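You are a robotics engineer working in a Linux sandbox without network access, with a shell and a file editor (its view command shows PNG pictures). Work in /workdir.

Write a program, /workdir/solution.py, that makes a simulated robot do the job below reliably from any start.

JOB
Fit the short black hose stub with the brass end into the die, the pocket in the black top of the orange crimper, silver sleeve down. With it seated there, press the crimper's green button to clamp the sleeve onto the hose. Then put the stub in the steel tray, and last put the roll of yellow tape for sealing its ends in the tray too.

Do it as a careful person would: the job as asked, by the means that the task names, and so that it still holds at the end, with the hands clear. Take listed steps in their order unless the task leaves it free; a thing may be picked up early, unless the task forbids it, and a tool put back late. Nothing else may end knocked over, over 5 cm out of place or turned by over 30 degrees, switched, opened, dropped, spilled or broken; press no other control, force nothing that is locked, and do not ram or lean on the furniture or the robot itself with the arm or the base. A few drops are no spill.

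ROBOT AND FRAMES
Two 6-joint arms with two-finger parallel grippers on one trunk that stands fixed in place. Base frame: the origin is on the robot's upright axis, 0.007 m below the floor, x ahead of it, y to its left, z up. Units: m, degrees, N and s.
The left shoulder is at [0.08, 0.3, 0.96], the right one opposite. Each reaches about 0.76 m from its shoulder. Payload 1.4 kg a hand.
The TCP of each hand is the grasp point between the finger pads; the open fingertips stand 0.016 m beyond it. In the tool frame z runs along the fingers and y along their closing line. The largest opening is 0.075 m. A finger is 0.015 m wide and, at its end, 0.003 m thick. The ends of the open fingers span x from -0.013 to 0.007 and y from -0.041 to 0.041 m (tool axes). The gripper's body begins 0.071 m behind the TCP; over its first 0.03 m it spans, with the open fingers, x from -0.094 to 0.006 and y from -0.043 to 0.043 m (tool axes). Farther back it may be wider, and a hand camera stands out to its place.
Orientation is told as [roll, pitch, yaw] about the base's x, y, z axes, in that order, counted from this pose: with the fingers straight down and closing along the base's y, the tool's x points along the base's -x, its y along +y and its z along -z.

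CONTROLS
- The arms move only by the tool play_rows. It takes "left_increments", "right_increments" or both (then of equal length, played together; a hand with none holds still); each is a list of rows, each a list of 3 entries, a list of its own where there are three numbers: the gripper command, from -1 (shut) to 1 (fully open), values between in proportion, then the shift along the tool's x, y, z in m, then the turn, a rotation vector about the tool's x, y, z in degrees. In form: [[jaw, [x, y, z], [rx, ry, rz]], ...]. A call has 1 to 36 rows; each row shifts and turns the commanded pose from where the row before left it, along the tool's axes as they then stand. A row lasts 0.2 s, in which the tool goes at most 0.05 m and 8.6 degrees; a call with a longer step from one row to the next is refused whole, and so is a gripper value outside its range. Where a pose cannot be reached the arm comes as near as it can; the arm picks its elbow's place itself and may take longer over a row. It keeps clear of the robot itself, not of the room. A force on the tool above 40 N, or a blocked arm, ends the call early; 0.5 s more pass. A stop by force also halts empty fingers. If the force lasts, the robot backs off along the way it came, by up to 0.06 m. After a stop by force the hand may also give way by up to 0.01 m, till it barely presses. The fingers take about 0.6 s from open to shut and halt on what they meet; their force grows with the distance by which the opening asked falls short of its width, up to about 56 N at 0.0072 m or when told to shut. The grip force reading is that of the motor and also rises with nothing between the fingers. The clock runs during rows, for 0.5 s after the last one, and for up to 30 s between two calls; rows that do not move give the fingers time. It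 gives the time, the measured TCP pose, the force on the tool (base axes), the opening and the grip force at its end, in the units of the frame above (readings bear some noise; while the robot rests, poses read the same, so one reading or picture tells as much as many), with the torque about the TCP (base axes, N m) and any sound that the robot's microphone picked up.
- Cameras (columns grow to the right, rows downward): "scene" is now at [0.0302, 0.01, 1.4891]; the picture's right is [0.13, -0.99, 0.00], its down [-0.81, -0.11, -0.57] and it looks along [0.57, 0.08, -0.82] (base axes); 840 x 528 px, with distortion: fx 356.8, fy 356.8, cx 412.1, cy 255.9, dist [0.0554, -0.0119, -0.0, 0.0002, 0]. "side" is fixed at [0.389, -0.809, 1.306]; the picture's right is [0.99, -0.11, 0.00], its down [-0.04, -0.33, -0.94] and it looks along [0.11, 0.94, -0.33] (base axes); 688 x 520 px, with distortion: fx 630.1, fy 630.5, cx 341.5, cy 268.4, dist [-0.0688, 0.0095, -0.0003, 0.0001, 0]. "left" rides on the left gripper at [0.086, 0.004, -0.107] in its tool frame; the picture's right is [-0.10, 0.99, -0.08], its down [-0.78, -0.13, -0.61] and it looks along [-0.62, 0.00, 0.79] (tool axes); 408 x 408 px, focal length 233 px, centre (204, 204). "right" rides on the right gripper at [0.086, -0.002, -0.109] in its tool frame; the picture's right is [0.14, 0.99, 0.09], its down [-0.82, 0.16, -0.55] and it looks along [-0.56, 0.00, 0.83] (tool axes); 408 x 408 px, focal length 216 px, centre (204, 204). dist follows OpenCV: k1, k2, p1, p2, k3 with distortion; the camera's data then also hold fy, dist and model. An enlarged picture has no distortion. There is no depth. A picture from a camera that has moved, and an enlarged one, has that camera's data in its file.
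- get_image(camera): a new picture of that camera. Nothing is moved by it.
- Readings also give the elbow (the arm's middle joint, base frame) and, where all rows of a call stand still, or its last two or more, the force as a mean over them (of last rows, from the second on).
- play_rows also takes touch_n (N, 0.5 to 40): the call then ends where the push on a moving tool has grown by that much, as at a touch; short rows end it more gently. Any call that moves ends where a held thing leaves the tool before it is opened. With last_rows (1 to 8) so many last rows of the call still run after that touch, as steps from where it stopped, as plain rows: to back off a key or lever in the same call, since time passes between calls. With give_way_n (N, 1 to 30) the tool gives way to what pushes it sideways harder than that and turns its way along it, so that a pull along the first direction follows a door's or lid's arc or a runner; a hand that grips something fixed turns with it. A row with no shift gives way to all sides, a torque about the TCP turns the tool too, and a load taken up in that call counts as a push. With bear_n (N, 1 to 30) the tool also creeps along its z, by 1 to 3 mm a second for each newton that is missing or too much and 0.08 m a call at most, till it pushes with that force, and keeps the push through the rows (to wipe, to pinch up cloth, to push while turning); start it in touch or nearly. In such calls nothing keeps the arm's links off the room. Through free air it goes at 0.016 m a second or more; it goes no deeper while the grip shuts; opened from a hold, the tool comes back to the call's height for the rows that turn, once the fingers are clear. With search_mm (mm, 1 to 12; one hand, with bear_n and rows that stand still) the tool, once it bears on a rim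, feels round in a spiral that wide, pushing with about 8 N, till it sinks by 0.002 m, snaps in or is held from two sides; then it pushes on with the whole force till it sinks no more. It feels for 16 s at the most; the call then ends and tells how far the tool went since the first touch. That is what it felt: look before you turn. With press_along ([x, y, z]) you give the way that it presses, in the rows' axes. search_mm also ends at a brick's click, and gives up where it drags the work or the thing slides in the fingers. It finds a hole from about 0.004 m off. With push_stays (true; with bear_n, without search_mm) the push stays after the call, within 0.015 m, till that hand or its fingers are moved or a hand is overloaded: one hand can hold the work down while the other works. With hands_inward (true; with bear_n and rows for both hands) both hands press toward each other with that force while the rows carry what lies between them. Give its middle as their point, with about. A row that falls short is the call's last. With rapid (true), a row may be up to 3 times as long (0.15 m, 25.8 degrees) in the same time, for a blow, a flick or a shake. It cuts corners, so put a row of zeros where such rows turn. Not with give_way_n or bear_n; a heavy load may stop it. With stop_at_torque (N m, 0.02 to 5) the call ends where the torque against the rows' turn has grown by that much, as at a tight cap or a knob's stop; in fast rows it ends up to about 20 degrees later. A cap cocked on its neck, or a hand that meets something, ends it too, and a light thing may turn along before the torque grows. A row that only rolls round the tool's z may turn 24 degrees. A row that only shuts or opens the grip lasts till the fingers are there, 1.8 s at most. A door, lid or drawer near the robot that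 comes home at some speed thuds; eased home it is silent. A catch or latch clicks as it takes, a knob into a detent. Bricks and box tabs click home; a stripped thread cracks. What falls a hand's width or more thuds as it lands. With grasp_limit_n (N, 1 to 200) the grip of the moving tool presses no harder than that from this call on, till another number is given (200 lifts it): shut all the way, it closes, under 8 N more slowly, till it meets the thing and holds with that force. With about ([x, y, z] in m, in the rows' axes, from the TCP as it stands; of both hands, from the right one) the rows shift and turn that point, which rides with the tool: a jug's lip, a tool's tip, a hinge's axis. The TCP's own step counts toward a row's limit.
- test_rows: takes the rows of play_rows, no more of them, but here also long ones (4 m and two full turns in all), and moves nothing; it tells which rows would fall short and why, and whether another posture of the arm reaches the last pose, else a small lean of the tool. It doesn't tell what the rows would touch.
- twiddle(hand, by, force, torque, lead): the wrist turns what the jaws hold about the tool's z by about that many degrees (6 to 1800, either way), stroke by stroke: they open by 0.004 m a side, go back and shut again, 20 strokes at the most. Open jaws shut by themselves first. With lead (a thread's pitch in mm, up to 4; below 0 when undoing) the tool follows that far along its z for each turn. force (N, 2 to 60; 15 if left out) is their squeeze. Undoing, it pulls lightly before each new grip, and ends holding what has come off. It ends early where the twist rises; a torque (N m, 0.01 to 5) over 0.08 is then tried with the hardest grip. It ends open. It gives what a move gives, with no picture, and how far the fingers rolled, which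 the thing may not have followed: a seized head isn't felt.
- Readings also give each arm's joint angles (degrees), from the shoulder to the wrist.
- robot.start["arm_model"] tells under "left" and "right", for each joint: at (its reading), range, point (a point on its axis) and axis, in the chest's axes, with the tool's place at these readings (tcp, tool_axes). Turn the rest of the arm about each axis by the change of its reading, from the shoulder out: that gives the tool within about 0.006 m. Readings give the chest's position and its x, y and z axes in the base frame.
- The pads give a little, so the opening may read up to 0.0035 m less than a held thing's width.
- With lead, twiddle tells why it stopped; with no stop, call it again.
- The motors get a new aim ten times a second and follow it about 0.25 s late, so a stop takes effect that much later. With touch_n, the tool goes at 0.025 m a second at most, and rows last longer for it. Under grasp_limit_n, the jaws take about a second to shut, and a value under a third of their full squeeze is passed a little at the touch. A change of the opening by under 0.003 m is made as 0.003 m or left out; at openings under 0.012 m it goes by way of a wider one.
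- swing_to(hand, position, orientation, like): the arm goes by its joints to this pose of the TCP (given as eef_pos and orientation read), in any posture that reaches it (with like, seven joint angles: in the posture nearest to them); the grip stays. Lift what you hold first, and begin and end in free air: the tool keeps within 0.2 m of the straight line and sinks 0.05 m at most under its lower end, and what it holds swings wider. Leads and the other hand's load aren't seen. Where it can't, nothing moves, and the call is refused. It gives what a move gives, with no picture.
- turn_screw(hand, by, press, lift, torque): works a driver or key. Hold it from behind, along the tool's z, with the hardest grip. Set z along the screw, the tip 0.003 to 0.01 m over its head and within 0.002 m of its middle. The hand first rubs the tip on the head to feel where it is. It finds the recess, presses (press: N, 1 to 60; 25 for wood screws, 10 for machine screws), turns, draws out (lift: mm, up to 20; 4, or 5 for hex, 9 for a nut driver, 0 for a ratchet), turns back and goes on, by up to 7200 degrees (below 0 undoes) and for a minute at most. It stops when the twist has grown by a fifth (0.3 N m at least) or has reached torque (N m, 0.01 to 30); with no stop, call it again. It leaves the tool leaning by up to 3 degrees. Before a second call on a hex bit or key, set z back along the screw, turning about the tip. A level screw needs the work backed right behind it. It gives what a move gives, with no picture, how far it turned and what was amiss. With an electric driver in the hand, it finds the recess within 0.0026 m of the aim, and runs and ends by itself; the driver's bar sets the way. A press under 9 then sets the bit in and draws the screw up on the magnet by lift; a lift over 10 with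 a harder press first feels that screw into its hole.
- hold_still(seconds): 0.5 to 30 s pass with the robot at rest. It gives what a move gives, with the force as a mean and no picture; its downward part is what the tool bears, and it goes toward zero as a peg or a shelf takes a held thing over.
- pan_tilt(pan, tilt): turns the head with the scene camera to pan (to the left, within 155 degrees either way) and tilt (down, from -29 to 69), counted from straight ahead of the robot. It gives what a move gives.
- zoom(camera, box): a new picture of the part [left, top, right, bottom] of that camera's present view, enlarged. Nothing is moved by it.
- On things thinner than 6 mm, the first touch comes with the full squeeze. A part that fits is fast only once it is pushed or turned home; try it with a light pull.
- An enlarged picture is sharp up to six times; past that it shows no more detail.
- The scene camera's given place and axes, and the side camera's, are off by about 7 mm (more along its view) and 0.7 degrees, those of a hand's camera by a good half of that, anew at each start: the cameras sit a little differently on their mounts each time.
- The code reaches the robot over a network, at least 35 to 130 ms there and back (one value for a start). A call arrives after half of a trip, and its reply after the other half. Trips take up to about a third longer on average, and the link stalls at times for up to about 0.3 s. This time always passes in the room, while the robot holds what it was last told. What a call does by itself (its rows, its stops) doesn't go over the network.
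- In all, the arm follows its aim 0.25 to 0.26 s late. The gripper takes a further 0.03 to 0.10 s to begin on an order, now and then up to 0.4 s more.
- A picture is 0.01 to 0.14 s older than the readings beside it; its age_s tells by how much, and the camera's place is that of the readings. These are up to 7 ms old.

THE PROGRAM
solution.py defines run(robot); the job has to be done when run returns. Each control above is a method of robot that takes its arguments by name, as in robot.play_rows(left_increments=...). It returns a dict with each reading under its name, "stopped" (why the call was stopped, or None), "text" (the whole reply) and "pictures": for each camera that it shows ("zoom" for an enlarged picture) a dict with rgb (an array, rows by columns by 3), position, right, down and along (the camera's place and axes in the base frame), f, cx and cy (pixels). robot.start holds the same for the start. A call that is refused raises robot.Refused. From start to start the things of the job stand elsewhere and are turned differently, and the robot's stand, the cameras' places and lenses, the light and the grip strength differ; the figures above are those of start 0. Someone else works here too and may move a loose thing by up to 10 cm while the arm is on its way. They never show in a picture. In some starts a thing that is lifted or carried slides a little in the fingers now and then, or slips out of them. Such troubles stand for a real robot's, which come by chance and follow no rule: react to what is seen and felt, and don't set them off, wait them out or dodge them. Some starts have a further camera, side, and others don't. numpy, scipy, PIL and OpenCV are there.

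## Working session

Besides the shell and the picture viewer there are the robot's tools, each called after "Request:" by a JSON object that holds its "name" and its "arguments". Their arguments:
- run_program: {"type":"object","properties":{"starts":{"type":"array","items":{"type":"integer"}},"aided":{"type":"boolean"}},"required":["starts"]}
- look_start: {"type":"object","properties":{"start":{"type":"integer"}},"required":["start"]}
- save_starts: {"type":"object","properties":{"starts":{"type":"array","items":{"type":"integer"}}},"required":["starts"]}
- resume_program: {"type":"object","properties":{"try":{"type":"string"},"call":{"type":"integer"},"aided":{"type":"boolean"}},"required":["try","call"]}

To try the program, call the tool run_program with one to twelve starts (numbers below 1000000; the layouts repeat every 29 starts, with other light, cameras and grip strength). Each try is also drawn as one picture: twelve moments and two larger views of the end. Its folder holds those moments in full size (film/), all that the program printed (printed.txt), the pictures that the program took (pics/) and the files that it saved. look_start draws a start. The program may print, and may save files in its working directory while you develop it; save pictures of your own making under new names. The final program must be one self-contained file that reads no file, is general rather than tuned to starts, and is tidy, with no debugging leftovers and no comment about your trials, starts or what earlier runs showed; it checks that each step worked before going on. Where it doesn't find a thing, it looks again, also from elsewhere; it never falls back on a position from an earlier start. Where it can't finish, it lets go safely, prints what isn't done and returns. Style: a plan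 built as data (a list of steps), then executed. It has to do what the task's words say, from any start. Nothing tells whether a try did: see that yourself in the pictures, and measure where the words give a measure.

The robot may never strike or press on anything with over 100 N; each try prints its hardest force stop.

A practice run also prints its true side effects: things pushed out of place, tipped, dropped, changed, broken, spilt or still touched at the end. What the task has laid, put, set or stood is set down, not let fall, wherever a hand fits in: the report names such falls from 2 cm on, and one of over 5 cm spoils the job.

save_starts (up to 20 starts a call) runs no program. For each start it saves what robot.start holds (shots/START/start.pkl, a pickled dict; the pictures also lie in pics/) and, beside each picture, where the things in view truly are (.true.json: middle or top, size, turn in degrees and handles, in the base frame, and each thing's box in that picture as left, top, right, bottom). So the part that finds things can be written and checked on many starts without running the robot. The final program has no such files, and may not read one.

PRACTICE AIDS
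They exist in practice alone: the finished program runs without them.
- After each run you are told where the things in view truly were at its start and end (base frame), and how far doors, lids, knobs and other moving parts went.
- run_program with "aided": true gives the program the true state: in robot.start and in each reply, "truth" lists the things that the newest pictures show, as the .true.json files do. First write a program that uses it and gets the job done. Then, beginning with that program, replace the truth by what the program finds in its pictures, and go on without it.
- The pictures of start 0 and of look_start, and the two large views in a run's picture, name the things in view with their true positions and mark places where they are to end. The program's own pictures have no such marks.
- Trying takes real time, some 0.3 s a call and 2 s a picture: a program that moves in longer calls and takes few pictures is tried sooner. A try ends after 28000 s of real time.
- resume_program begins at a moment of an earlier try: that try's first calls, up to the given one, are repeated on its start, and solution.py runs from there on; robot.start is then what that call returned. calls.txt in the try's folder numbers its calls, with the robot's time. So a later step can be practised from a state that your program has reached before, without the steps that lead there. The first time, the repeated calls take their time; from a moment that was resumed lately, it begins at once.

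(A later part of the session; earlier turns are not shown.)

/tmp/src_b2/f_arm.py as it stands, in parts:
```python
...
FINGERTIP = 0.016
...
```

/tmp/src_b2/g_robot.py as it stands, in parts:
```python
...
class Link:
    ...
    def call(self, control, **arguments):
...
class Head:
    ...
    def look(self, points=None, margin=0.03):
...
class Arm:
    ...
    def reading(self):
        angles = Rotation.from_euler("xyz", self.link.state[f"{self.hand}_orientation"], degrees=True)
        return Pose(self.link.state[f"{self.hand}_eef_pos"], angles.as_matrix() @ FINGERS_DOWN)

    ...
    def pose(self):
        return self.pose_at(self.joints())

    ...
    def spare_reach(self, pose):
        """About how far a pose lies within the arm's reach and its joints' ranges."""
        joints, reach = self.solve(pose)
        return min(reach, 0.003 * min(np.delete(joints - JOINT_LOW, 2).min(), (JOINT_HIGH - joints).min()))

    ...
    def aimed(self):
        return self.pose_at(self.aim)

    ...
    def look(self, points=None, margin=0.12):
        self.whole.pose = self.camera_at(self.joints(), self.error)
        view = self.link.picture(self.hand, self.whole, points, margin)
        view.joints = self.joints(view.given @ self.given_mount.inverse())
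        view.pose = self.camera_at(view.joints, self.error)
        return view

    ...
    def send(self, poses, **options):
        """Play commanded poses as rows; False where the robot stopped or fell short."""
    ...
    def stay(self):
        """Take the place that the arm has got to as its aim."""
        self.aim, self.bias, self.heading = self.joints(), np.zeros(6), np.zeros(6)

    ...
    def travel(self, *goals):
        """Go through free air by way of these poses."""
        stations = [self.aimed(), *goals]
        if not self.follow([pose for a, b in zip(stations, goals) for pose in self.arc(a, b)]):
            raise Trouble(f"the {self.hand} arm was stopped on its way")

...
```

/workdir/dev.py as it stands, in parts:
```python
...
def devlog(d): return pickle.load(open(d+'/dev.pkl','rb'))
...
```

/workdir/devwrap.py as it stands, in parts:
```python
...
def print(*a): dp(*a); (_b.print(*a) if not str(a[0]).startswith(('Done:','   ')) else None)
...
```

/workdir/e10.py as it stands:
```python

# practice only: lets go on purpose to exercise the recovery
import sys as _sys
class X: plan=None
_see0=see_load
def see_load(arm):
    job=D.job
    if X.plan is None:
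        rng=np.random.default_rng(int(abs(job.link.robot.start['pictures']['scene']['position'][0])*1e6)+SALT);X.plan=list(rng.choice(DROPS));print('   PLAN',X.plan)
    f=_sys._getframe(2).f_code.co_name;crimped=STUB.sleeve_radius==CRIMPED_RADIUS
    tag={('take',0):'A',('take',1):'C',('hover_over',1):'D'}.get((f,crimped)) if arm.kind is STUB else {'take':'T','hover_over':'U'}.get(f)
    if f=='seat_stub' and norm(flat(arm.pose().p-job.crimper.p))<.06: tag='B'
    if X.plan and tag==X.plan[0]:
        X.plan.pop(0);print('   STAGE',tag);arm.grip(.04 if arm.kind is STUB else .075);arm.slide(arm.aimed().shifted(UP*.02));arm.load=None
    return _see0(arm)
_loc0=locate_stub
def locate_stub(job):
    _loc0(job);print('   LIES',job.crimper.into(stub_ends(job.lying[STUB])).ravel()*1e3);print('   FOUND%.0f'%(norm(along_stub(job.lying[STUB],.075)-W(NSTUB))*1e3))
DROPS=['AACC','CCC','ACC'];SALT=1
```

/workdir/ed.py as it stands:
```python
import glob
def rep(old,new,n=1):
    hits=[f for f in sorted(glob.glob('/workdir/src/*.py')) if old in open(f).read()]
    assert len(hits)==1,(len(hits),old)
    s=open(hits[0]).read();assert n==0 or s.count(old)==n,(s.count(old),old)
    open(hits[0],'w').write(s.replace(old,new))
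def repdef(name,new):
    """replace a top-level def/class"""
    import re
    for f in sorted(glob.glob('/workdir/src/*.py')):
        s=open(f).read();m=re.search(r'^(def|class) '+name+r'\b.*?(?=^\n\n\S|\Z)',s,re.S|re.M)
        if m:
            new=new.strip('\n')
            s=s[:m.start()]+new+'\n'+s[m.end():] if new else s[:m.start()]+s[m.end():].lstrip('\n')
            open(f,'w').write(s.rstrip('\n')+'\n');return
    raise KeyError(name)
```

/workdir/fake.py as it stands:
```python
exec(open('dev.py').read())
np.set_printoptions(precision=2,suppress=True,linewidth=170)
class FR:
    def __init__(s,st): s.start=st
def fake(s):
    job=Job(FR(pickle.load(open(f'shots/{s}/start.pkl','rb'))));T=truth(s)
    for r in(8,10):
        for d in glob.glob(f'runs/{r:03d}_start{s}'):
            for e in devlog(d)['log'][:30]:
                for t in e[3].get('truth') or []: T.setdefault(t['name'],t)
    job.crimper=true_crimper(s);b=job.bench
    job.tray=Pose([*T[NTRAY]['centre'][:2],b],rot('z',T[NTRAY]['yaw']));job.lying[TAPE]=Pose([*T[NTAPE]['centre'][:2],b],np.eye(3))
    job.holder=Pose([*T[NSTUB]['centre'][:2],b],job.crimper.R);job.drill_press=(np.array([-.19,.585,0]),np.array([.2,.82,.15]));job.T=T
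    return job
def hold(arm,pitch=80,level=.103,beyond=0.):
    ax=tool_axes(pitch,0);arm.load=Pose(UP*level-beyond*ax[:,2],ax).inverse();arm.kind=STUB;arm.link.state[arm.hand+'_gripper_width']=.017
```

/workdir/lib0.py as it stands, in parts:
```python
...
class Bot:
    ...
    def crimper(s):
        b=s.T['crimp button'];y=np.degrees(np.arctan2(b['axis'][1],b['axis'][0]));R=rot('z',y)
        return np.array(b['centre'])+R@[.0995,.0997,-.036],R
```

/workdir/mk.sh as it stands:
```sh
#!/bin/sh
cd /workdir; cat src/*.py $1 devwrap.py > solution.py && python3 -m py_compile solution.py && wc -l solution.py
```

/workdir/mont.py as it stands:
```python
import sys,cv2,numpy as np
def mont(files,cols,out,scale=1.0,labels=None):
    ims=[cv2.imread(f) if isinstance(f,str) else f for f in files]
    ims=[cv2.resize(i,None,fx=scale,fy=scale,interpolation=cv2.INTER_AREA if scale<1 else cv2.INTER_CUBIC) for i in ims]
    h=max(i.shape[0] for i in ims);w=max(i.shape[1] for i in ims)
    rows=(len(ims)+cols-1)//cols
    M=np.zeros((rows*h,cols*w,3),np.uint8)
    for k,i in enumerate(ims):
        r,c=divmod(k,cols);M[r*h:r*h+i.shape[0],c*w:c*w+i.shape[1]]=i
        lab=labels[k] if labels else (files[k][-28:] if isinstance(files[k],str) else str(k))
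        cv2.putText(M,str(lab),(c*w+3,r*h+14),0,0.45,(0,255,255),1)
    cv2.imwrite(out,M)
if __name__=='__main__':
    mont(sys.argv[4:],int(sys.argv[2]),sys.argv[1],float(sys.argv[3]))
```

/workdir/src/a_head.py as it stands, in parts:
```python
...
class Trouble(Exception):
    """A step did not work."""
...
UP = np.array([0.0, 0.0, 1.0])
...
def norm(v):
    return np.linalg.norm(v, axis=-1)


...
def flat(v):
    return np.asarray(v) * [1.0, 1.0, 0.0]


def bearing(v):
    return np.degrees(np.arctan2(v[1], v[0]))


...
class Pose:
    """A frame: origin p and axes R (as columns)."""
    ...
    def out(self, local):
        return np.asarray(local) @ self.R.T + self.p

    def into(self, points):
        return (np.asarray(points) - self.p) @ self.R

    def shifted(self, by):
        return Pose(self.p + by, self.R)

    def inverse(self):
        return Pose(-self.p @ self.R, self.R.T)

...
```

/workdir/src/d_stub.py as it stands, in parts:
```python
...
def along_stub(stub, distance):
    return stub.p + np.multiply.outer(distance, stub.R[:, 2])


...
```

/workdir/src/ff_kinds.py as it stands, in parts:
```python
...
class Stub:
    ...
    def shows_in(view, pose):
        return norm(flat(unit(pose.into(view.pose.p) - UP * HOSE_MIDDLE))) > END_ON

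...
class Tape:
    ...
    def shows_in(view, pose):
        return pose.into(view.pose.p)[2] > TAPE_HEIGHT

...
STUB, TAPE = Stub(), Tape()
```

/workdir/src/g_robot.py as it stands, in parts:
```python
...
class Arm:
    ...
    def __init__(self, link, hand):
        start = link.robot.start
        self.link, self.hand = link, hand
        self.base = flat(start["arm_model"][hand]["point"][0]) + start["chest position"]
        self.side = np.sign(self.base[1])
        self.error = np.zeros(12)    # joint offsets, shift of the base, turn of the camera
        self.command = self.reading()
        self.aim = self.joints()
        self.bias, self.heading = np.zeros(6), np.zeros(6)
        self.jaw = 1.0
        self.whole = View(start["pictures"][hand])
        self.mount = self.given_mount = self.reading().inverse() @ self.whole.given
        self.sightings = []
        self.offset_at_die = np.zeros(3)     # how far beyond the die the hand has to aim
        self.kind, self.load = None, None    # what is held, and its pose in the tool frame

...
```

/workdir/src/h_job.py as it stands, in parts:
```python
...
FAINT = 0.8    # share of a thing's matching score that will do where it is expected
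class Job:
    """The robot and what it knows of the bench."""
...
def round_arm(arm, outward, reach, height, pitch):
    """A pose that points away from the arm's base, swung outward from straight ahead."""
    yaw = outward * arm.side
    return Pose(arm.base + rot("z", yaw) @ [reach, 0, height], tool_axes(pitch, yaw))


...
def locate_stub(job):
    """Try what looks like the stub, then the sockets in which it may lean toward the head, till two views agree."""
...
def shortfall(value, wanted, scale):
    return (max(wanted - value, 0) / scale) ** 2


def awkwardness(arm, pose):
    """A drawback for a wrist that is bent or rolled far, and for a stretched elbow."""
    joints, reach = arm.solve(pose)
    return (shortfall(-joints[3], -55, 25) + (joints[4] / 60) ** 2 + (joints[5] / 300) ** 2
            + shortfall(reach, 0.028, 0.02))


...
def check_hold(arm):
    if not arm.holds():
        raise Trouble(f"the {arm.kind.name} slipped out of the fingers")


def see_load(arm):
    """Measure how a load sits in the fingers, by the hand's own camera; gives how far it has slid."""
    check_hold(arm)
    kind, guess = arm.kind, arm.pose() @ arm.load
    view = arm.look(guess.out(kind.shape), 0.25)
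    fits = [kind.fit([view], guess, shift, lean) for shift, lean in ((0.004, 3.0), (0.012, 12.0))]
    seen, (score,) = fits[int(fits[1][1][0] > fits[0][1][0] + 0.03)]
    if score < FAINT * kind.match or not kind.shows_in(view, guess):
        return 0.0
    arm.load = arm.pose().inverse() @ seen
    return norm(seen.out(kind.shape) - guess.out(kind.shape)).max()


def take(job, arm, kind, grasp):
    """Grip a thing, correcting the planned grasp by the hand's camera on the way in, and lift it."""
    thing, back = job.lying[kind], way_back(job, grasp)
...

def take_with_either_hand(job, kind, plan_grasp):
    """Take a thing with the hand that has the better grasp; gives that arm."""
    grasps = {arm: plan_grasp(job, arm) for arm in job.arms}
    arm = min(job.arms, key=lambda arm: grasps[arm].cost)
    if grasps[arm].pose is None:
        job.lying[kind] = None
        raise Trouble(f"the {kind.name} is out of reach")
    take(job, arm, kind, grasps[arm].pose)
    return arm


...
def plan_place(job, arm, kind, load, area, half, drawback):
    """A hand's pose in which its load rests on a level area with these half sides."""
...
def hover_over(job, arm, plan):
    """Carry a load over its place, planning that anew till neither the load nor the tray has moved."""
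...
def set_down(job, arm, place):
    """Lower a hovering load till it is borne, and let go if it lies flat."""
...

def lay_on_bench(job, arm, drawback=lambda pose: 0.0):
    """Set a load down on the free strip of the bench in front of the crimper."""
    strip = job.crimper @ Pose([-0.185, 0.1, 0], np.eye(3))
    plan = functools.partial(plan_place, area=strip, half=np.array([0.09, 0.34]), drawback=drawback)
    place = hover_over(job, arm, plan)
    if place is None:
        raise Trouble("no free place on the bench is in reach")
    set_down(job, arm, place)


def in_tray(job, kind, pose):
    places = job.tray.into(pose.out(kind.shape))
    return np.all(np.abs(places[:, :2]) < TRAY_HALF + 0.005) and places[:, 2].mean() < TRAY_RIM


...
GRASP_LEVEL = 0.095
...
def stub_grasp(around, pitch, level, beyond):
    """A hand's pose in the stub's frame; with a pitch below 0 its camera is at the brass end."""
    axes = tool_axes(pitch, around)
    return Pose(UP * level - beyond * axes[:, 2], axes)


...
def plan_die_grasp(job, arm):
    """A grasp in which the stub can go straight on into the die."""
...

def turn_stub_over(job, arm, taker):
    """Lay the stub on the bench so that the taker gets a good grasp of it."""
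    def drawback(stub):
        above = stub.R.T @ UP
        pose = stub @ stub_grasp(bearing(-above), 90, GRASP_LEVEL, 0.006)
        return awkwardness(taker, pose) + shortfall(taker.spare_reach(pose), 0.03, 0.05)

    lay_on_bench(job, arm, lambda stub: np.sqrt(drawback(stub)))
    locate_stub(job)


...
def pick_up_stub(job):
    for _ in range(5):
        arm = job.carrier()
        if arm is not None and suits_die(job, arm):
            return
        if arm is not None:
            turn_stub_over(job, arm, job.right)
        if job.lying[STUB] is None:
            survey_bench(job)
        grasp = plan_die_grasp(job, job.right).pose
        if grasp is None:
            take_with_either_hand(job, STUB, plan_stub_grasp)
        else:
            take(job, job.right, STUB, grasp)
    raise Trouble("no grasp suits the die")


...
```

```bash
cd /workdir && cat > p5.py <<'E'
from ed import *
rep('''                self.command = self.reading()
                self.stay()
                return False
        return True
''','''                self.command = self.reading()
                self.stay()
                if not reply["stopped"]:    # only a stop makes the measured pose the commanded one
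                    place, angles, joints = (reply[f"{self.hand}_{k}"] for k in ("eef_pos", "orientation", "joint angles"))
                    self.link.call("swing_to", hand=self.hand, position=place, orientation=angles, like=joints)
                return False
        return True
''')
E
python3 p5.py
sed -i "s/X.plan.pop(0);print('   STAGE',tag);arm.grip(.04 if arm.kind is STUB else .075);arm.slide(arm.aimed().shifted(UP\*.02));arm.load=None/X.plan.pop(0);print('   STAGE',tag);arm.grip(.04 if arm.kind is STUB else .075);arm.load=None;arm.slide(arm.aimed().shifted(UP*.01))/" e10.py
cat > e11.py <<'E'

def run(robot):
    job=Job(robot);a=job.right
    a.travel(round_arm(a,0,.3,.2,70));a.travel(round_arm(a,20,.4,.3,70));a.travel(round_arm(a,0,.6,.25,80))
    print(a.send([a.command.shifted([.2,0,0])]),job.link.state['text'][:200].replace('\n',' '))
    for p in (0,.3,.2,70),(20,.4,.3,70),(0,.6,.25,80),(30,.3,.2,40),(0,.5,.25,60): a.travel(round_arm(a,*p));print((a.pose().p-a.aimed().p)*1e3)
E
./mk.sh e11.py
```

```text
2094 solution.py
```

Request:
{"name": "run_program", "arguments": {"starts": [0], "aided": true}}

```text
start 0: the program ran to its end; ended at 24 s after 10 calls; force stops 0; side effects: none; picture: runs/026_start0/film.png
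truly, at the start (base frame, m): hydraulic hose stub middle [0.474, -0.128, 0.968], turned -103.0 degrees; crimp button middle [0.6, -0.296, 0.923], slid to -0.0 (shut 0.0, open 0.004); parts tray middle [0.499, 0.127, 0.904], turned -7.0 degrees; electrical tape roll middle [0.514, 0.281, 0.896], turned 26.0 degrees; rusty brake rotor middle [0.496, -0.617, 0.905], turned 88.0 degrees; wheel spacer middle [0.766, 0.205, 0.895], turned 37.0 degrees; crimper jaw middle [0.704, -0.24, 0.966], slid to 0.0 (shut 0.0, open 0.018)
truly, at the end (base frame, m): hydraulic hose stub middle [0.474, -0.128, 0.968], turned -103.0 degrees; crimp button middle [0.6, -0.296, 0.923], slid to -0.0 (shut 0.0, open 0.004); parts tray middle [0.499, 0.127, 0.904], turned -7.0 degrees; electrical tape roll middle [0.514, 0.281, 0.896], turned 26.0 degrees; crimper jaw middle [0.704, -0.24, 0.966], slid to 0.0 (shut 0.0, open 0.018); wheel spacer middle [0.766, 0.205, 0.895], turned 37.0 degrees; rusty brake rotor middle [0.496, -0.617, 0.905], turned 88.0 degrees
truly, parts that move: crimp button slides from 0 (shut) to 4 (open) mm: -0 at the start, -0 to -0 on the way, -0 at the end; crimper jaw slides from 0 (shut) to 18 (open) mm: 0 at the start, 0 to 0 on the way, 0 at the end
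False time_s: 10.0 left_eef_pos: [0.3977, 0.3014, 0.8874] left_orientation: [0.4, -0.7, -0.6] left_force: [0.0, 0.5, -0.5] left_wrist_torque: [-0.02, 0.02, 0.02] left_gripper_width: 0.075 left_grasp_force: 
[-1.  -0.8 -1. ]
[-0.8 -1.5 -1.3]
[-0.2  0.3 -2. ]
[-1.4 -0.8 -1.6]
[-1.   0.1 -2.5]
calls 10 time 23.9
```

```bash
cd /workdir && cat runs/026_start0/calls.txt | cut -c1-110; python3 - <<'E'
exec(open('dev.py').read())
for e in devlog('runs/026_start0')['log'][3:5]: print(e[1],e[3]['stopped'],e[3]['right_eef_pos'],[l for l in e[3]['text'].split('\n') if 'reach' in l or 'swing' in l or 'swung' in l])
E
sed -i "s/^DROPS=.*/DROPS=['AAAAC','AAACC'];SALT=1/" e10.py; ./mk.sh e10.py
```

```text
1 3.4 s play_rows
2 5.6 s play_rows
3 8.2 s play_rows
4 9.2 s play_rows
5 10.0 s swing_to
6 13.0 s play_rows
7 15.2 s play_rows
8 17.9 s play_rows
9 21.1 s play_rows
10 23.9 s play_rows
play_rows None [0.7016, -0.2956, 1.2157] ['right hand out of reach, approached as far as the arm can: row 2 (row 2: the arm is stretched; short by 0.038 m and 0.0 degrees)']
swing_to None [0.6995, -0.2967, 1.2238] []
2107 solution.py
```

Request:
{"name": "run_program", "arguments": {"starts": [72,73,75,87,88,90,91,92], "aided": true}}

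```text
start 72: the program ran to its end; ended at 916 s after 402 calls; force stops 0; side effects: none; picture: runs/027_start72/film.png
truly, at the start (base frame, m): hydraulic hose stub middle [0.485, -0.098, 0.963], turned -97.0 degrees; crimp button middle [0.617, -0.262, 0.918], slid to -0.0 (shut 0.0, open 0.004); parts tray middle [0.522, 0.094, 0.899], turned 80.0 degrees; electrical tape roll middle [0.464, 0.308, 0.891], turned -130.0 degrees; wheel spacer middle [0.754, 0.355, 0.89], turned 138.0 degrees; crimper jaw middle [0.719, -0.201, 0.961], slid to 0.0 (shut 0.0, open 0.018); rusty brake rotor middle [0.517, -0.691, 0.9], turned 127.0 degrees
truly, at the end (base frame, m): hydraulic hose stub middle [0.497, 0.11, 0.897], turned -5.0 degrees; crimp button middle [0.617, -0.262, 0.918], slid to -0.0 (shut 0.0, open 0.004); parts tray middle [0.52, 0.084, 0.899], turned 87.0 degrees; electrical tape roll middle [0.464, 0.308, 0.891], turned -130.0 degrees; rusty brake rotor middle [0.517, -0.691, 0.9], turned 127.0 degrees; drill chuck middle [0.693, 0.535, 1.173], turned to 0.0 degrees (shut 0.0, open 360.0); drill press switch middle [0.63, 0.538, 1.352], turned to 0.0 degrees (shut 0.0, open 90.0)
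truly, parts that move: crimp button slides from 0 (shut) to 4 (open) mm: -0 at the start, -0 to -0 on the way, -0 at the end; crimper jaw slides from 0 (shut) to 18 (open) mm: 0 at the start, 0 to 0 on the way, 0 at the end; drill press switch turns from 0 (shut) to 90 (open) degrees: 0 at the start, 0 to 0 on the way, 0 at the end; drill chuck turns from 0 (shut) to 360 (open) degrees: 0 at the start, 0 to 0 on the way, 0 at the end; drill quill slides from 0 (shut) to 85 (open) mm: -0 at the start, -0 to -0 on the way, -0 at the end; drill feed lever turns from 0 (shut) to 85 (open) degrees: -0 at the start, -0 to -0 on the way, -0 at the end
Could not pick up the stub: the stub slipped out of the fingers.
Could not pick up the stub: the stub slipped out of the fingers.
Could not pick up the stub: the stub slipped out of the fingers.
Could not pick up the stub: the stub slipped out of the fingers.
Could not pick up the stub: the stub slipped out of the fingers.
Could not pick up the stub: no grasp suits the die.
Not done: pick up the stub; seat the stub in the die; bring the hand to the button; see that the stub is seated; press the green button; see that the stub stayed seated; take the clamped stub; lay the stub in the tray; see that the stub is in the tray; pick up the tape; lay the tape in the tray; see that the tape is in the tray; clear the hands.
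calls 402 time 916.3

start 73: the program ran to its end; ended at 440 s after 278 calls; force stops 0; side effects: none; picture: runs/027_start73/film.png
truly, at the start (base frame, m): hydraulic hose stub middle [0.473, -0.106, 0.959], turned -103.0 degrees; crimp button middle [0.599, -0.271, 0.914], slid to -0.0 (shut 0.0, open 0.004); parts tray middle [0.518, 0.093, 0.895], turned 77.0 degrees; electrical tape roll middle [0.523, 0.336, 0.887], turned 68.0 degrees; wheel spacer middle [0.745, 0.262, 0.886], turned 68.0 degrees; crimper jaw middle [0.703, -0.213, 0.957], slid to 0.0 (shut 0.0, open 0.018); rusty brake rotor middle [0.514, -0.7, 0.896], turned 124.0 degrees
truly, at the end (base frame, m): hydraulic hose stub middle [0.492, 0.07, 0.894], turned -164.0 degrees; crimp button middle [0.599, -0.271, 0.914], slid to -0.0 (shut 0.0, open 0.004); parts tray middle [0.515, 0.092, 0.895], turned 76.0 degrees; electrical tape roll middle [0.534, 0.141, 0.891], turned 52.0 degrees; rusty brake rotor middle [0.514, -0.7, 0.896], turned 124.0 degrees; drill press switch middle [0.637, 0.528, 1.348], turned to 0.0 degrees (shut 0.0, open 90.0); drill chuck middle [0.699, 0.524, 1.17], turned to 0.0 degrees (shut 0.0, open 360.0)
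truly, parts that move: crimp button slides from 0 (shut) to 4 (open) mm: -0 at the start, -0 to 3.2 on the way, -0 at the end; crimper jaw slides from 0 (shut) to 18 (open) mm: 0 at the start, 0 to 14.2 on the way, 0.7 at the end; drill press switch turns from 0 (shut) to 90 (open) degrees: 0 at the start, 0 to 0 on the way, 0 at the end; drill chuck turns from 0 (shut) to 360 (open) degrees: 0 at the start, 0 to 0 on the way, 0 at the end; drill quill slides from 0 (shut) to 85 (open) mm: -0 at the start, -0 to -0 on the way, -0 at the end; drill feed lever turns from 0 (shut) to 85 (open) degrees: -0 at the start, -0 to -0 on the way, -0 at the end
Could not pick up the stub: the stub slipped out of the fingers.
Could not pick up the stub: the stub slipped out of the fingers.
Could not pick up the stub: the stub slipped out of the fingers.
Could not take the clamped stub: the stub slipped out of the fingers.
Could not take the clamped stub: the stub slipped out of the fingers.
calls 278 time 438.7

start 75: the program ran to its end; ended at 525 s after 313 calls; force stops 0; side effects: none; picture: runs/027_start75/film.png
truly, at the start (base frame, m): hydraulic hose stub middle [0.43, -0.107, 0.97], turned -87.0 degrees; crimp button middle [0.563, -0.273, 0.925], slid to -0.0 (shut 0.0, open 0.004); parts tray middle [0.484, 0.087, 0.906], turned 85.0 degrees; electrical tape roll middle [0.434, 0.341, 0.898], turned -168.0 degrees; wheel spacer middle [0.656, 0.317, 0.897], turned 142.0 degrees; crimper jaw middle [0.666, -0.213, 0.968], slid to 0.0 (shut 0.0, open 0.018); rusty brake rotor middle [0.513, -0.631, 0.907], turned 74.0 degrees
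truly, at the end (base frame, m): hydraulic hose stub middle [0.472, 0.06, 0.905], turned 23.0 degrees; crimp button middle [0.563, -0.273, 0.925], slid to -0.0 (shut 0.0, open 0.004); parts tray middle [0.482, 0.087, 0.906], turned 86.0 degrees; electrical tape roll middle [0.506, 0.135, 0.902], turned 179.0 degrees; rusty brake rotor middle [0.513, -0.631, 0.907], turned 74.0 degrees; drill chuck middle [0.649, 0.524, 1.181], turned to 0.0 degrees (shut 0.0, open 360.0); drill press switch middle [0.587, 0.527, 1.359], turned to -0.0 degrees (shut 0.0, open 90.0); drill quill middle [0.649, 0.524, 1.304], slid to -0.0 (shut 0.0, open 0.085)
truly, parts that move: crimp button slides from 0 (shut) to 4 (open) mm: -0 at the start, -0 to 4 on the way, -0 at the end; crimper jaw slides from 0 (shut) to 18 (open) mm: 0 at the start, 0 to 14.2 on the way, 0.7 at the end; drill chuck turns from 0 (shut) to 360 (open) degrees: 0 at the start, 0 to 0 on the way, 0 at the end; drill press switch turns from 0 (shut) to 90 (open) degrees: -0 at the start, -0 to -0 on the way, -0 at the end; drill quill slides from 0 (shut) to 85 (open) mm: -0 at the start, -0 to -0 on the way, -0 at the end; drill feed lever turns from 0 (shut) to 85 (open) degrees: -0 at the start, -0 to -0 on the way, -0 at the end
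Could not pick up the stub: the stub slipped out of the fingers.
Could not pick up the stub: the stub slipped out of the fingers.
Could not pick up the stub: the stub slipped out of the fingers.
Could not pick up the stub: the stub slipped out of the fingers.
Could not seat the stub in the die: the left hand's camera does not make out the crimper.
Could not take the clamped stub: the stub slipped out of the fingers.
Could not pick up the tape: the roll is no longer where it was.
calls 313 time 523.8

start 87: the program ran to its end; ended at 423 s after 278 calls; force stops 0; side effects: none; picture: runs/027_start87/film.png
truly, at the start (base frame, m): hydraulic hose stub middle [0.474, -0.128, 0.968], turned -103.0 degrees; crimper die top [0.707, -0.205, 0.947], turned -95.0 degrees; crimp button middle [0.6, -0.296, 0.923], slid to -0.0 (shut 0.0, open 0.004); parts tray middle [0.499, 0.127, 0.904], turned -7.0 degrees; electrical tape roll middle [0.514, 0.281, 0.896], turned 26.0 degrees; rusty brake rotor middle [0.496, -0.617, 0.905], turned 88.0 degrees; wheel spacer middle [0.766, 0.205, 0.895], turned 37.0 degrees; crimper jaw middle [0.704, -0.24, 0.966], slid to 0.0 (shut 0.0, open 0.018)
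truly, at the end (base frame, m): hydraulic hose stub middle [0.48, 0.121, 0.902], turned 65.0 degrees; crimper die top [0.707, -0.205, 0.947], turned -95.0 degrees; crimp button middle [0.6, -0.296, 0.923], slid to -0.0 (shut 0.0, open 0.004); parts tray middle [0.499, 0.126, 0.904], turned -6.0 degrees; electrical tape roll middle [0.564, 0.139, 0.9], turned 40.0 degrees; rusty brake rotor middle [0.496, -0.617, 0.905], turned 88.0 degrees
truly, parts that move: crimp button slides from 0 (shut) to 4 (open) mm: -0 at the start, -0 to 4 on the way, -0 at the end; crimper jaw slides from 0 (shut) to 18 (open) mm: 0 at the start, 0 to 14.1 on the way, 0.3 at the end; drill chuck turns from 0 (shut) to 360 (open) degrees: 0 at the start, 0 to 0 on the way, 0 at the end; drill press switch turns from 0 (shut) to 90 (open) degrees: 0 at the start, 0 to 0 on the way, 0 at the end; drill quill slides from 0 (shut) to 85 (open) mm: -0 at the start, -0 to -0 on the way, -0 at the end
Could not pick up the stub: the stub slipped out of the fingers.
Could not pick up the stub: the stub slipped out of the fingers.
Could not pick up the stub: the stub slipped out of the fingers.
Could not pick up the stub: the stub slipped out of the fingers.
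Could not take the clamped stub: the stub slipped out of the fingers.
calls 278 time 421.6

start 88: the program ran to its end; ended at 699 s after 389 calls; force stops 0; side effects: none; picture: runs/027_start88/film.png
truly, at the start (base frame, m): hydraulic hose stub middle [0.462, -0.014, 0.97], turned -87.0 degrees; crimper die top [0.704, -0.041, 0.949], turned -84.0 degrees; crimp button middle [0.616, -0.15, 0.925], slid to -0.0 (shut 0.0, open 0.004); parts tray middle [0.448, 0.183, 0.906], turned -109.0 degrees; electrical tape roll middle [0.484, 0.388, 0.898], turned -62.0 degrees; wheel spacer middle [0.618, 0.459, 0.897], turned 145.0 degrees; rusty brake rotor middle [0.602, -0.51, 0.907], turned 93.0 degrees
truly, at the end (base frame, m): hydraulic hose stub middle [0.43, 0.148, 0.904], turned 21.0 degrees; crimp button middle [0.616, -0.15, 0.925], slid to -0.0 (shut 0.0, open 0.004); parts tray middle [0.444, 0.187, 0.906], turned -111.0 degrees; electrical tape roll middle [0.482, 0.23, 0.902], turned -80.0 degrees; drill chuck middle [0.572, 0.649, 1.181], turned to 0.0 degrees (shut 0.0, open 360.0); drill press switch middle [0.51, 0.643, 1.359], turned to 0.0 degrees (shut 0.0, open 90.0); drill quill middle [0.572, 0.649, 1.304], slid to -0.0 (shut 0.0, open 0.085); rusty brake rotor middle [0.602, -0.51, 0.907], turned 93.0 degrees; wheel spacer middle [0.618, 0.459, 0.897], turned 145.0 degrees
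truly, parts that move: crimp button slides from 0 (shut) to 4 (open) mm: -0 at the start, -0 to 4 on the way, -0 at the end; drill chuck turns from 0 (shut) to 360 (open) degrees: 0 at the start, 0 to 0 on the way, 0 at the end; drill press switch turns from 0 (shut) to 90 (open) degrees: 0 at the start, 0 to 0 on the way, 0 at the end; drill quill slides from 0 (shut) to 85 (open) mm: -0 at the start, -0 to -0 on the way, -0 at the end; drill feed lever turns from 0 (shut) to 85 (open) degrees: -0 at the start, -0 to -0 on the way, -0 at the end; crimper jaw slides from 0 (shut) to 18 (open) mm: 0 at the start, 0 to 14.2 on the way, 0.7 at the end
Could not pick up the stub: the stub slipped out of the fingers.
Could not pick up the stub: the stub slipped out of the fingers.
Could not pick up the stub: the stub slipped out of the fingers.
Could not pick up the stub: the stub is no longer where it was.
Could not take the clamped stub: the stub slipped out of the fingers.
Could not take the clamped stub: the stub slipped out of the fingers.
calls 389 time 698.3

start 90: the program ran to its end; ended at 498 s after 298 calls; force stops 0; side effects: none; picture: runs/027_start90/film.png
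truly, at the start (base frame, m): hydraulic hose stub middle [0.491, -0.063, 0.953], turned -87.0 degrees; crimp button middle [0.638, -0.21, 0.908], slid to -0.0 (shut 0.0, open 0.004); parts tray middle [0.465, 0.121, 0.89], turned -72.0 degrees; electrical tape roll middle [0.431, 0.418, 0.882], turned -45.0 degrees; crimper jaw middle [0.733, -0.139, 0.951], slid to 0.0 (shut 0.0, open 0.018); rusty brake rotor middle [0.647, -0.626, 0.89], turned 111.0 degrees; wheel spacer middle [0.725, 0.333, 0.88], turned 133.0 degrees
truly, at the end (base frame, m): hydraulic hose stub middle [0.468, 0.096, 0.888], turned 51.0 degrees; crimp button middle [0.638, -0.21, 0.908], slid to -0.0 (shut 0.0, open 0.004); parts tray middle [0.465, 0.121, 0.89], turned -72.0 degrees; electrical tape roll middle [0.467, 0.18, 0.886], turned -65.0 degrees; drill chuck middle [0.628, 0.591, 1.164], turned to 0.0 degrees (shut 0.0, open 360.0); drill press switch middle [0.565, 0.587, 1.342], turned to -0.0 degrees (shut 0.0, open 90.0); drill quill middle [0.628, 0.591, 1.287], slid to -0.0 (shut 0.0, open 0.085)
truly, parts that move: crimp button slides from 0 (shut) to 4 (open) mm: -0 at the start, -0 to 4 on the way, -0 at the end; crimper jaw slides from 0 (shut) to 18 (open) mm: 0 at the start, 0 to 14.2 on the way, 0.7 at the end; drill chuck turns from 0 (shut) to 360 (open) degrees: 0 at the start, 0 to 0 on the way, 0 at the end; drill press switch turns from 0 (shut) to 90 (open) degrees: -0 at the start, -0 to -0 on the way, -0 at the end; drill quill slides from 0 (shut) to 85 (open) mm: -0 at the start, -0 to -0 on the way, -0 at the end
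Could not pick up the stub: the stub slipped out of the fingers.
Could not pick up the stub: the stub slipped out of the fingers.
Could not pick up the stub: the stub slipped out of the fingers.
Could not pick up the stub: the stub slipped out of the fingers.
Could not take the clamped stub: the stub slipped out of the fingers.
calls 298 time 496.5

start 91: the program ran to its end; ended at 451 s after 288 calls; force stops 0; side effects: none; picture: runs/027_start91/film.png
truly, at the start (base frame, m): hydraulic hose stub middle [0.46, -0.037, 0.951], turned -84.0 degrees; crimper die top [0.694, -0.105, 0.93], turned -93.0 degrees; crimp button middle [0.59, -0.2, 0.906], slid to -0.0 (shut 0.0, open 0.004); parts tray middle [0.491, 0.147, 0.888], turned 92.0 degrees; electrical tape roll middle [0.514, 0.402, 0.88], turned 76.0 degrees; rusty brake rotor middle [0.514, -0.592, 0.888], turned 120.0 degrees; wheel spacer middle [0.704, 0.419, 0.878], turned 117.0 degrees; crimper jaw middle [0.692, -0.139, 0.949], slid to 0.0 (shut 0.0, open 0.018)
truly, at the end (base frame, m): hydraulic hose stub middle [0.476, 0.128, 0.886], turned -162.0 degrees; crimp button middle [0.59, -0.2, 0.906], slid to -0.0 (shut 0.0, open 0.004); parts tray middle [0.491, 0.147, 0.888], turned 92.0 degrees; electrical tape roll middle [0.509, 0.203, 0.884], turned 67.0 degrees; rusty brake rotor middle [0.514, -0.592, 0.888], turned 120.0 degrees; drill chuck middle [0.665, 0.597, 1.162], turned to 0.0 degrees (shut 0.0, open 360.0); drill press switch middle [0.602, 0.6, 1.34], turned to 0.0 degrees (shut 0.0, open 90.0); drill quill middle [0.665, 0.597, 1.285], slid to -0.0 (shut 0.0, open 0.085)
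truly, parts that move: crimp button slides from 0 (shut) to 4 (open) mm: -0 at the start, -0 to 4 on the way, -0 at the end; crimper jaw slides from 0 (shut) to 18 (open) mm: 0 at the start, 0 to 14.2 on the way, 0.5 at the end; drill press switch turns from 0 (shut) to 90 (open) degrees: 0 at the start, 0 to 0 on the way, 0 at the end; drill chuck turns from 0 (shut) to 360 (open) degrees: 0 at the start, 0 to 0 on the way, 0 at the end; drill quill slides from 0 (shut) to 85 (open) mm: -0 at the start, -0 to -0 on the way, -0 at the end; drill feed lever turns from 0 (shut) to 85 (open) degrees: -0 at the start, -0 to -0 on the way, -0 at the end
Could not pick up the stub: the stub slipped out of the fingers.
Could not pick up the stub: the stub slipped out of the fingers.
Could not pick up the stub: the stub slipped out of the fingers.
Could not pick up the stub: the stub slipped out of the fingers.
Could not take the clamped stub: the stub slipped out of the fingers.
Could not pick up the tape: the roll slipped out of the fingers.
calls 288 time 450.0

start 92: the program ran to its end; ended at 411 s after 262 calls; force stops 0; side effects: none; picture: runs/027_start92/film.png
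truly, at the start (base frame, m): hydraulic hose stub middle [0.476, -0.087, 0.966], turned -100.0 degrees; crimp button middle [0.604, -0.249, 0.921], slid to -0.0 (shut 0.0, open 0.004); parts tray middle [0.492, 0.113, 0.902], turned -88.0 degrees; electrical tape roll middle [0.462, 0.322, 0.894], turned -155.0 degrees; rusty brake rotor middle [0.529, -0.58, 0.903], turned 94.0 degrees; crimper jaw middle [0.707, -0.189, 0.964], slid to 0.0 (shut 0.0, open 0.018)
truly, at the end (base frame, m): hydraulic hose stub middle [0.463, 0.073, 0.9], turned -166.0 degrees; crimp button middle [0.604, -0.249, 0.921], slid to -0.0 (shut 0.0, open 0.004); parts tray middle [0.491, 0.114, 0.902], turned -88.0 degrees; electrical tape roll middle [0.498, 0.165, 0.898], turned -177.0 degrees; rusty brake rotor middle [0.529, -0.58, 0.903], turned 94.0 degrees; drill press switch middle [0.627, 0.552, 1.355], turned to -0.0 degrees (shut 0.0, open 90.0); drill chuck middle [0.689, 0.548, 1.176], turned to 0.0 degrees (shut 0.0, open 360.0)
truly, parts that move: crimp button slides from 0 (shut) to 4 (open) mm: -0 at the start, -0 to 4 on the way, -0 at the end; crimper jaw slides from 0 (shut) to 18 (open) mm: 0 at the start, 0 to 14.2 on the way, 0.6 at the end; drill chuck turns from 0 (shut) to 360 (open) degrees: 0 at the start, 0 to 0 on the way, 0 at the end; drill press switch turns from 0 (shut) to 90 (open) degrees: -0 at the start, -0 to -0 on the way, -0 at the end; drill quill slides from 0 (shut) to 85 (open) mm: -0 at the start, -0 to -0 on the way, -0 at the end
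Could not pick up the stub: the stub slipped out of the fingers.
Could not pick up the stub: the stub slipped out of the fingers.
Could not pick up the stub: the stub slipped out of the fingers.
Could not take the clamped stub: the stub slipped out of the fingers.
Could not take the clamped stub: the stub slipped out of the fingers.
calls 262 time 410.0
```

```bash
cd /workdir && python3 s9.py 27 | sed 's/ [lr][0-9]*°c[0-9.]*,l[-0-9.]*//g; s/< the stub slipped out of the fingers.>//' | grep -v "^  A  (-2[34].,5.,.)-(-2[34].,5.,15.) FOUND. G1[6-8]..@[0-9]* $"
```

```text
72: (-239,58,1)-(-234,58,151) FOUND6 G17.2@43 
  A  (-271,79,14)-(-135,136,42) FOUND6 G16.6@119 
  A  (-282,227,13)-(-167,323,9) FOUND4 - G16.6@142 L72/12/-1° L69/26/-10°(s29) let@153 h19 m1,-4 (-238,296,9)-(-244,146,14) FOUND5 - G16.6@178(lag9) L83/13/-2° L87/14/-8°(s11) let@197 h21 m6,-6 (-237,296,13)-(-235,146,11) FOUND4 - G17.0@219 !220left < the stub slipped out of the fingers.> (-228,297,11)-(-224,147,10) FOUND6 - G16.8@242 L78/5/0°R let@254 h18 m1,-3 (-228,292,13)-(-229,142,10) FOUND5 - G16.8@274 L74/5/-1°R let@290 h19 m1,-4 (-225,287,12)-(-227,137,11) FOUND5 - G16.6@310 L76/6/-2°R let@327 h20 m1,-5 (-224,286,13)-(-228,136,10) FOUND5 - G16.4@347(lag6) L72/17/-2°(s8) L76/29/-13°(s30) let@367 h15 m0,0 (-237,286,13)-(-239,136,10) FOUND5 - G16.4@387 L74/5/-2°R < no grasp suits the die.> let@398 h16 m6,-1
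73: (-241,55,5)-(-238,54,155) FOUND3 G17.2@43 
  A  (-237,60,9)-(-279,21,147) FOUND2 G17.8@68 
  A  (-242,57,5)-(-238,57,155) FOUND2 G16.5@114 L91/4/-19° let@140 h135 m1,0 G0.0@144 - G16.5@171 
  C  (-2,8,65)-(-2,-58,199) FOUND2 - G16.5@194 
  C  (-6,6,63)-(-17,-19,211) FOUND3 - G16.8@222 L80/5/-10°(s9) L80/9/-13°(s9) let@239 h21 m2,-5 - G62.0@259 L84/1/-69° let@271 h14 m0,-1
75: (-244,58,4)-(-241,57,154) FOUND2 G16.8@41 
  A  (-228,4,21)-(-98,79,15) FOUND4 G16.8@73 
  A  (-202,-1,17)-(-107,115,14) FOUND5 G17.1@101(lag8) 
  A  (-176,-18,15)-(-103,113,14) FOUND3 G16.5@124(lag6) 
  A  (-143,-1,13)-(-105,144,14) FOUND4 G14.1@160(lag20) L100/21/-8° < the left hand's camera does not make out the> let@191 h135 m1,0 G0.0@195 G16.8@220 
  C  (-1,-0,61)-(-2,-1,211) FOUND3 G16.5@247 L79/0/-8° let@258 h23 m1,-7 - < the roll is no longer where it was.> - G65.1@289 L83/2/-72° let@306 h16 m0,-3
87: (-242,58,4)-(-237,58,154) FOUND2 G17.1@42 
  A  (-244,50,8)-(-204,96,145) FOUND4 G17.1@140 L104/7/-14°(s17) let@161 h135 m2,0 G0.0@165 - G16.8@194 
  C  (-1,9,68)-(-1,-58,202) FOUND5 - G16.2@225(lag4) L82/-3/-10°(s8) let@239 h30 m15,-15 - G61.9@259 L82/0/-65° let@271 h15 m0,-2
88: (-242,52,6)-(-238,52,156) FOUND2 G18.1@42 
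  A  (-248,53,21)-(-177,95,146) FOUND2 G17.3@66 
  A  (-247,52,19)-(-184,97,147) FOUND2 G16.8@90 
  A  (-229,71,50)-(-132,180,13) FOUND6 - < the stub is no longer where it was.> (-201,44,17)-(-136,179,8) FOUND6 - G17.3@134(lag6) L74/11/-1°(s12) let@149 h17 m4,-5 (-134,110,15)-(-185,-31,11) FOUND2 - G17.0@169(lag5) L73/6/-0°R let@180 h15 m1,-4 (-136,53,17)-(-192,-86,13) FOUND5 G17.0@205 L111/11/-30°(s11) let@247 h136 m5,-1 G0.0@251(lag5) G16.6@280 
  C  (7,4,64)-(-47,0,204) FOUND0 G16.8@306 
  C  (6,4,65)-(-48,-2,204) FOUND1 G16.6@331 L84/4/-19° let@343 h24 m1,-9 - G62.1@363 L82/1/-76° let@382 h14 m0,-1
90: (-240,56,5)-(-237,55,155) FOUND2 G16.7@41 
  A  (-239,61,8)-(-275,35,151) FOUND3 G18.3@92 
  A  (-235,56,9)-(-290,55,149) FOUND1 G16.7@133 
  A  (-242,46,46)-(-338,161,45) FOUND2 G17.0@160 L99/4/-15° let@187 h136 m0,-1 G0.0@191 G17.0@219 
  C  (-5,3,62)-(47,2,203) FOUND2 - G17.0@248(lag4) L55/6/3° let@259 h21 m9,-5 - G64.2@279 L85/1/-73° let@291 h14 m0,0
91: (-240,57,5)-(-237,57,155) FOUND3 G18.0@41 
  A  (-246,54,5)-(-243,54,155) FOUND3 G16.9@137 L89/3/-19° let@162 h135 m2,0 G0.0@166 G16.9@196 
  C  (-4,9,69)-(-18,-58,203) FOUND6 G15.8@222 L86/-6/-9° let@234 h30 m14,-14 - G64.1@254 !255left < the roll slipped out of the fingers.> - G62.3@270 L83/1/-72° let@281 h14 m0,0
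92: (-238,54,3)-(-234,53,152) FOUND4 G18.1@46 
  A  (-243,56,3)-(-238,55,153) FOUND3 G16.6@115 L91/2/-19° let@134 h135 m2,0 G0.0@138 G16.6@165 
  C  (-1,9,68)-(-36,-58,198) FOUND5 G16.6@189 
  C  (3,2,67)-(-50,-32,203) FOUND4 G16.6@212 L85/3/-16° let@223 h20 m1,-5 - G64.0@243 L83/1/-75° let@255 h14 m1,-1
```

```bash
cd /workdir && cat > p6.py <<'E'
from ed import *
repdef('see_load','''
def see_load(arm):
    """Measure how a load sits in the fingers, by the hand's own camera; gives how far it has slid."""
    check_hold(arm)
    kind, hand = arm.kind, arm.pose()
    guess = seen = hand @ arm.load
    view = arm.look(guess.out(kind.shape), 0.25)
    to_beat = FAINT * kind.match if kind.shows_in(view, guess) else np.inf
    for shift, lean in ((0.004, 3.0), (0.012, 12.0)):
        fit, (score,) = kind.fit([view], guess, shift, lean)
        if score > to_beat and norm(flat(fit.into(hand.p))) < FINGERTIP + 0.002:
            seen, to_beat = fit, score + 0.03
    arm.load = hand.inverse() @ seen
    return norm(seen.out(kind.shape) - guess.out(kind.shape)).max()
''')
repdef('lay_on_bench','''
def plan_bench_place(job, arm, kind, load, drawback):
    """A place on the free strip of the bench in front of the crimper."""
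    strip = job.crimper @ Pose([-0.185, 0.1, 0], np.eye(3))
    return plan_place(job, arm, kind, load, strip, np.array([0.09, 0.4]),
                      lambda pose: drawback(pose) + 5 * in_tray(job, kind, pose))


def lay_on_bench(job, arm, drawback=lambda pose: 0.0):
    place = hover_over(job, arm, functools.partial(plan_bench_place, drawback=drawback))
    if place is None:
        raise Trouble("no free place on the bench is in reach")
    set_down(job, arm, place)
''')
repdef('turn_stub_over','''
def hardship(taker, stub):
    """A drawback for a lying stub that this arm cannot well take with its camera toward the sleeve."""
    pose = stub @ stub_grasp(bearing(-stub.R.T @ UP), 90, GRASP_LEVEL, 0.006)
    return np.sqrt(awkwardness(taker, pose) + shortfall(taker.spare_reach(pose), 0.05, 0.015))


def turn_stub_over(job, arm, taker):
    """Lay the stub on the bench so that the taker gets a good grasp of it."""
    lay_on_bench(job, arm, functools.partial(hardship, taker))
    locate_stub(job)
''')
E
python3 p6.py; cat > t17.py <<'E'
exec(open('fake.py').read())
from multiprocessing import Pool
cv2.setNumThreads(1)
def f(s):
    o='%d:'%s
    for h,p in (('right',-90),('left',90),('left',-90)):
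        job=fake(s);arm=getattr(job,h);hold(arm,p,.078,.005)
        c=plan_bench_place(job,arm,STUB,arm.load,functools.partial(hardship,job.right))
        if c.pose is None: o+=' NONE';continue
        st=job.lying[STUB]=c.pose@arm.load;arm.load=None
        g=plan_die_grasp(job,job.right)
        m=job.crimper.into(along_stub(st,.075))*1e3
        o+='  (%.0f,%.0f,%.0f°) c%.1f h%.1f g%.1f'%(m[0],m[1],bearing(job.crimper.R.T@st.R[:,2]),c.cost,hardship(job.right,st),g.cost)
    return o
print('\n'.join(Pool(2).map(f,range(19))))
E
time OMP_NUM_THREADS=1 python3 t17.py
```

```text
0:  (-239,-126,-90°) c0.6 h0.5 g1.4  (-179,177,-92°) c7.7 h5.7 g14.6  (-172,128,-95°) c5.4 h4.4 g3.9
1:  (-242,-123,-90°) c0.8 h0.7 g1.6  (-215,-125,67°) c4.3 h2.6 g0.7  (-212,-125,-114°) c4.4 h3.0 g0.7
2:  (-214,-109,114°) c5.8 h4.8 g7.3  (-223,253,-105°) c12.6 h7.2 ginf  (-225,232,-104°) c12.1 h7.1 ginf
3:  (-240,-200,91°) c0.7 h0.6 g1.5  (-240,222,-89°) c11.1 h5.7 ginf  (-148,49,-106°) c6.2 h5.2 g12.4
4:  (-239,-202,91°) c0.5 h0.4 g1.7  (-216,-106,69°) c1.6 h0.7 g1.1  (-215,-78,67°) c2.4 h1.0 g1.4
5:  (-240,-199,91°) c0.6 h0.5 g1.5  (-190,197,-84°) c9.9 h7.7 g8.7  (-164,55,-104°) c7.9 h6.2 ginf
6:  (-241,-143,-90°) c0.6 h0.6 g1.5  (-222,-99,71°) c3.8 h1.7 g0.7  (-204,-85,-107°) c4.5 h2.8 g0.8
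7:  (-239,-114,-90°) c0.5 h0.4 g1.3  (-153,46,71°) c6.5 h5.0 g1.0  (-146,62,-100°) c6.1 h4.2 g3.2
8:  (-241,-125,-90°) c0.6 h0.5 g1.5  (-216,-95,69°) c2.9 h1.4 g0.6  (-211,-56,64°) c5.0 h3.0 g4.6
9:  (-240,-159,-91°) c0.6 h0.5 g1.5  (-215,-131,68°) c2.5 h1.1 g0.9  (-215,-74,67°) c3.4 h1.9 g1.9
10:  (-222,-117,-106°) c1.9 h1.6 g0.6  (-233,228,-97°) c14.1 h8.0 ginf  (-235,227,-97°) c13.9 h7.9 ginf
11:  (-241,-156,-90°) c0.5 h0.4 g1.5  (-209,-127,62°) c1.7 h0.8 g1.1  (-212,-92,66°) c2.1 h0.9 g1.3
12:  (-241,-181,-90°) c0.5 h0.5 g1.6  (-216,-98,68°) c2.3 h1.0 g1.1  (-212,-68,64°) c3.1 h1.6 g2.7
13:  (-225,-108,-104°) c1.1 h0.9 g0.9  (-198,-48,-117°) c6.9 h5.3 g3.0  (-214,-71,-110°) c4.4 h2.7 g0.3
14:  (-241,-118,-90°) c0.6 h0.6 g1.5  (-176,197,-94°) c10.0 h7.2 ginf  (-144,53,-105°) c7.4 h4.8 g8.0
15:  (-238,-124,-92°) c0.5 h0.5 g1.4  (-175,189,-94°) c9.1 h6.8 ginf  (-144,43,-102°) c6.7 h4.6 g5.1
16:  (-241,-183,-90°) c0.6 h0.5 g1.6  (-188,-41,-97°) c5.5 h3.6 g0.8  (-215,-122,-108°) c4.4 h3.1 g0.9
17:  (-240,-116,-90°) c0.5 h0.4 g1.4  (-216,-78,68°) c2.5 h0.5 g0.7  (-146,45,-103°) c5.2 h4.4 g3.7
18:  (-241,-185,-91°) c0.6 h0.5 g1.6  (-186,-40,-93°) c3.5 h2.3 g1.7  (-220,-93,72°) c3.2 h1.7 g1.1
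real	7m16.847s
user	14m16.780s
sys	0m0.289s
```

```bash
cd /workdir && cat > p7.py <<'E'
from ed import *
rep('''    strip = job.crimper @ Pose([-0.185, 0.1, 0], np.eye(3))
    return plan_place(job, arm, kind, load, strip, np.array([0.09, 0.4]),
                      lambda pose: drawback(pose) + 5 * in_tray(job, kind, pose))''','''    strip = job.crimper @ Pose([-0.185, 0.13, 0], np.eye(3))
    return plan_place(job, arm, kind, load, strip, np.array([0.09, 0.37]),
                      lambda pose: drawback(pose) + 2 * in_tray(job, kind, pose))''')
rep('''def take_with_either_hand(job, kind, plan_grasp):
    """Take a thing with the hand that has the better grasp; gives that arm."""
    grasps = {arm: plan_grasp(job, arm) for arm in job.arms}
    arm = min(job.arms, key=lambda arm: grasps[arm].cost)''','''def take_with_either_hand(job, kind, plan_grasp, left_handicap=0.0):
    """Take a thing with the hand that has the better grasp."""
    grasps = {arm: plan_grasp(job, arm) for arm in job.arms}
    arm = min(job.arms, key=lambda arm: grasps[arm].cost + left_handicap * (arm is job.left))''')
rep('''    take(job, arm, kind, grasps[arm].pose)
    return arm
''','''    take(job, arm, kind, grasps[arm].pose)
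''')
rep('''take_with_either_hand(job, STUB, plan_stub_grasp)''','''take_with_either_hand(job, STUB, plan_stub_grasp, left_handicap=5.0)''')
E
python3 p7.py; ./mk.sh
```

```text
2094 solution.py
```

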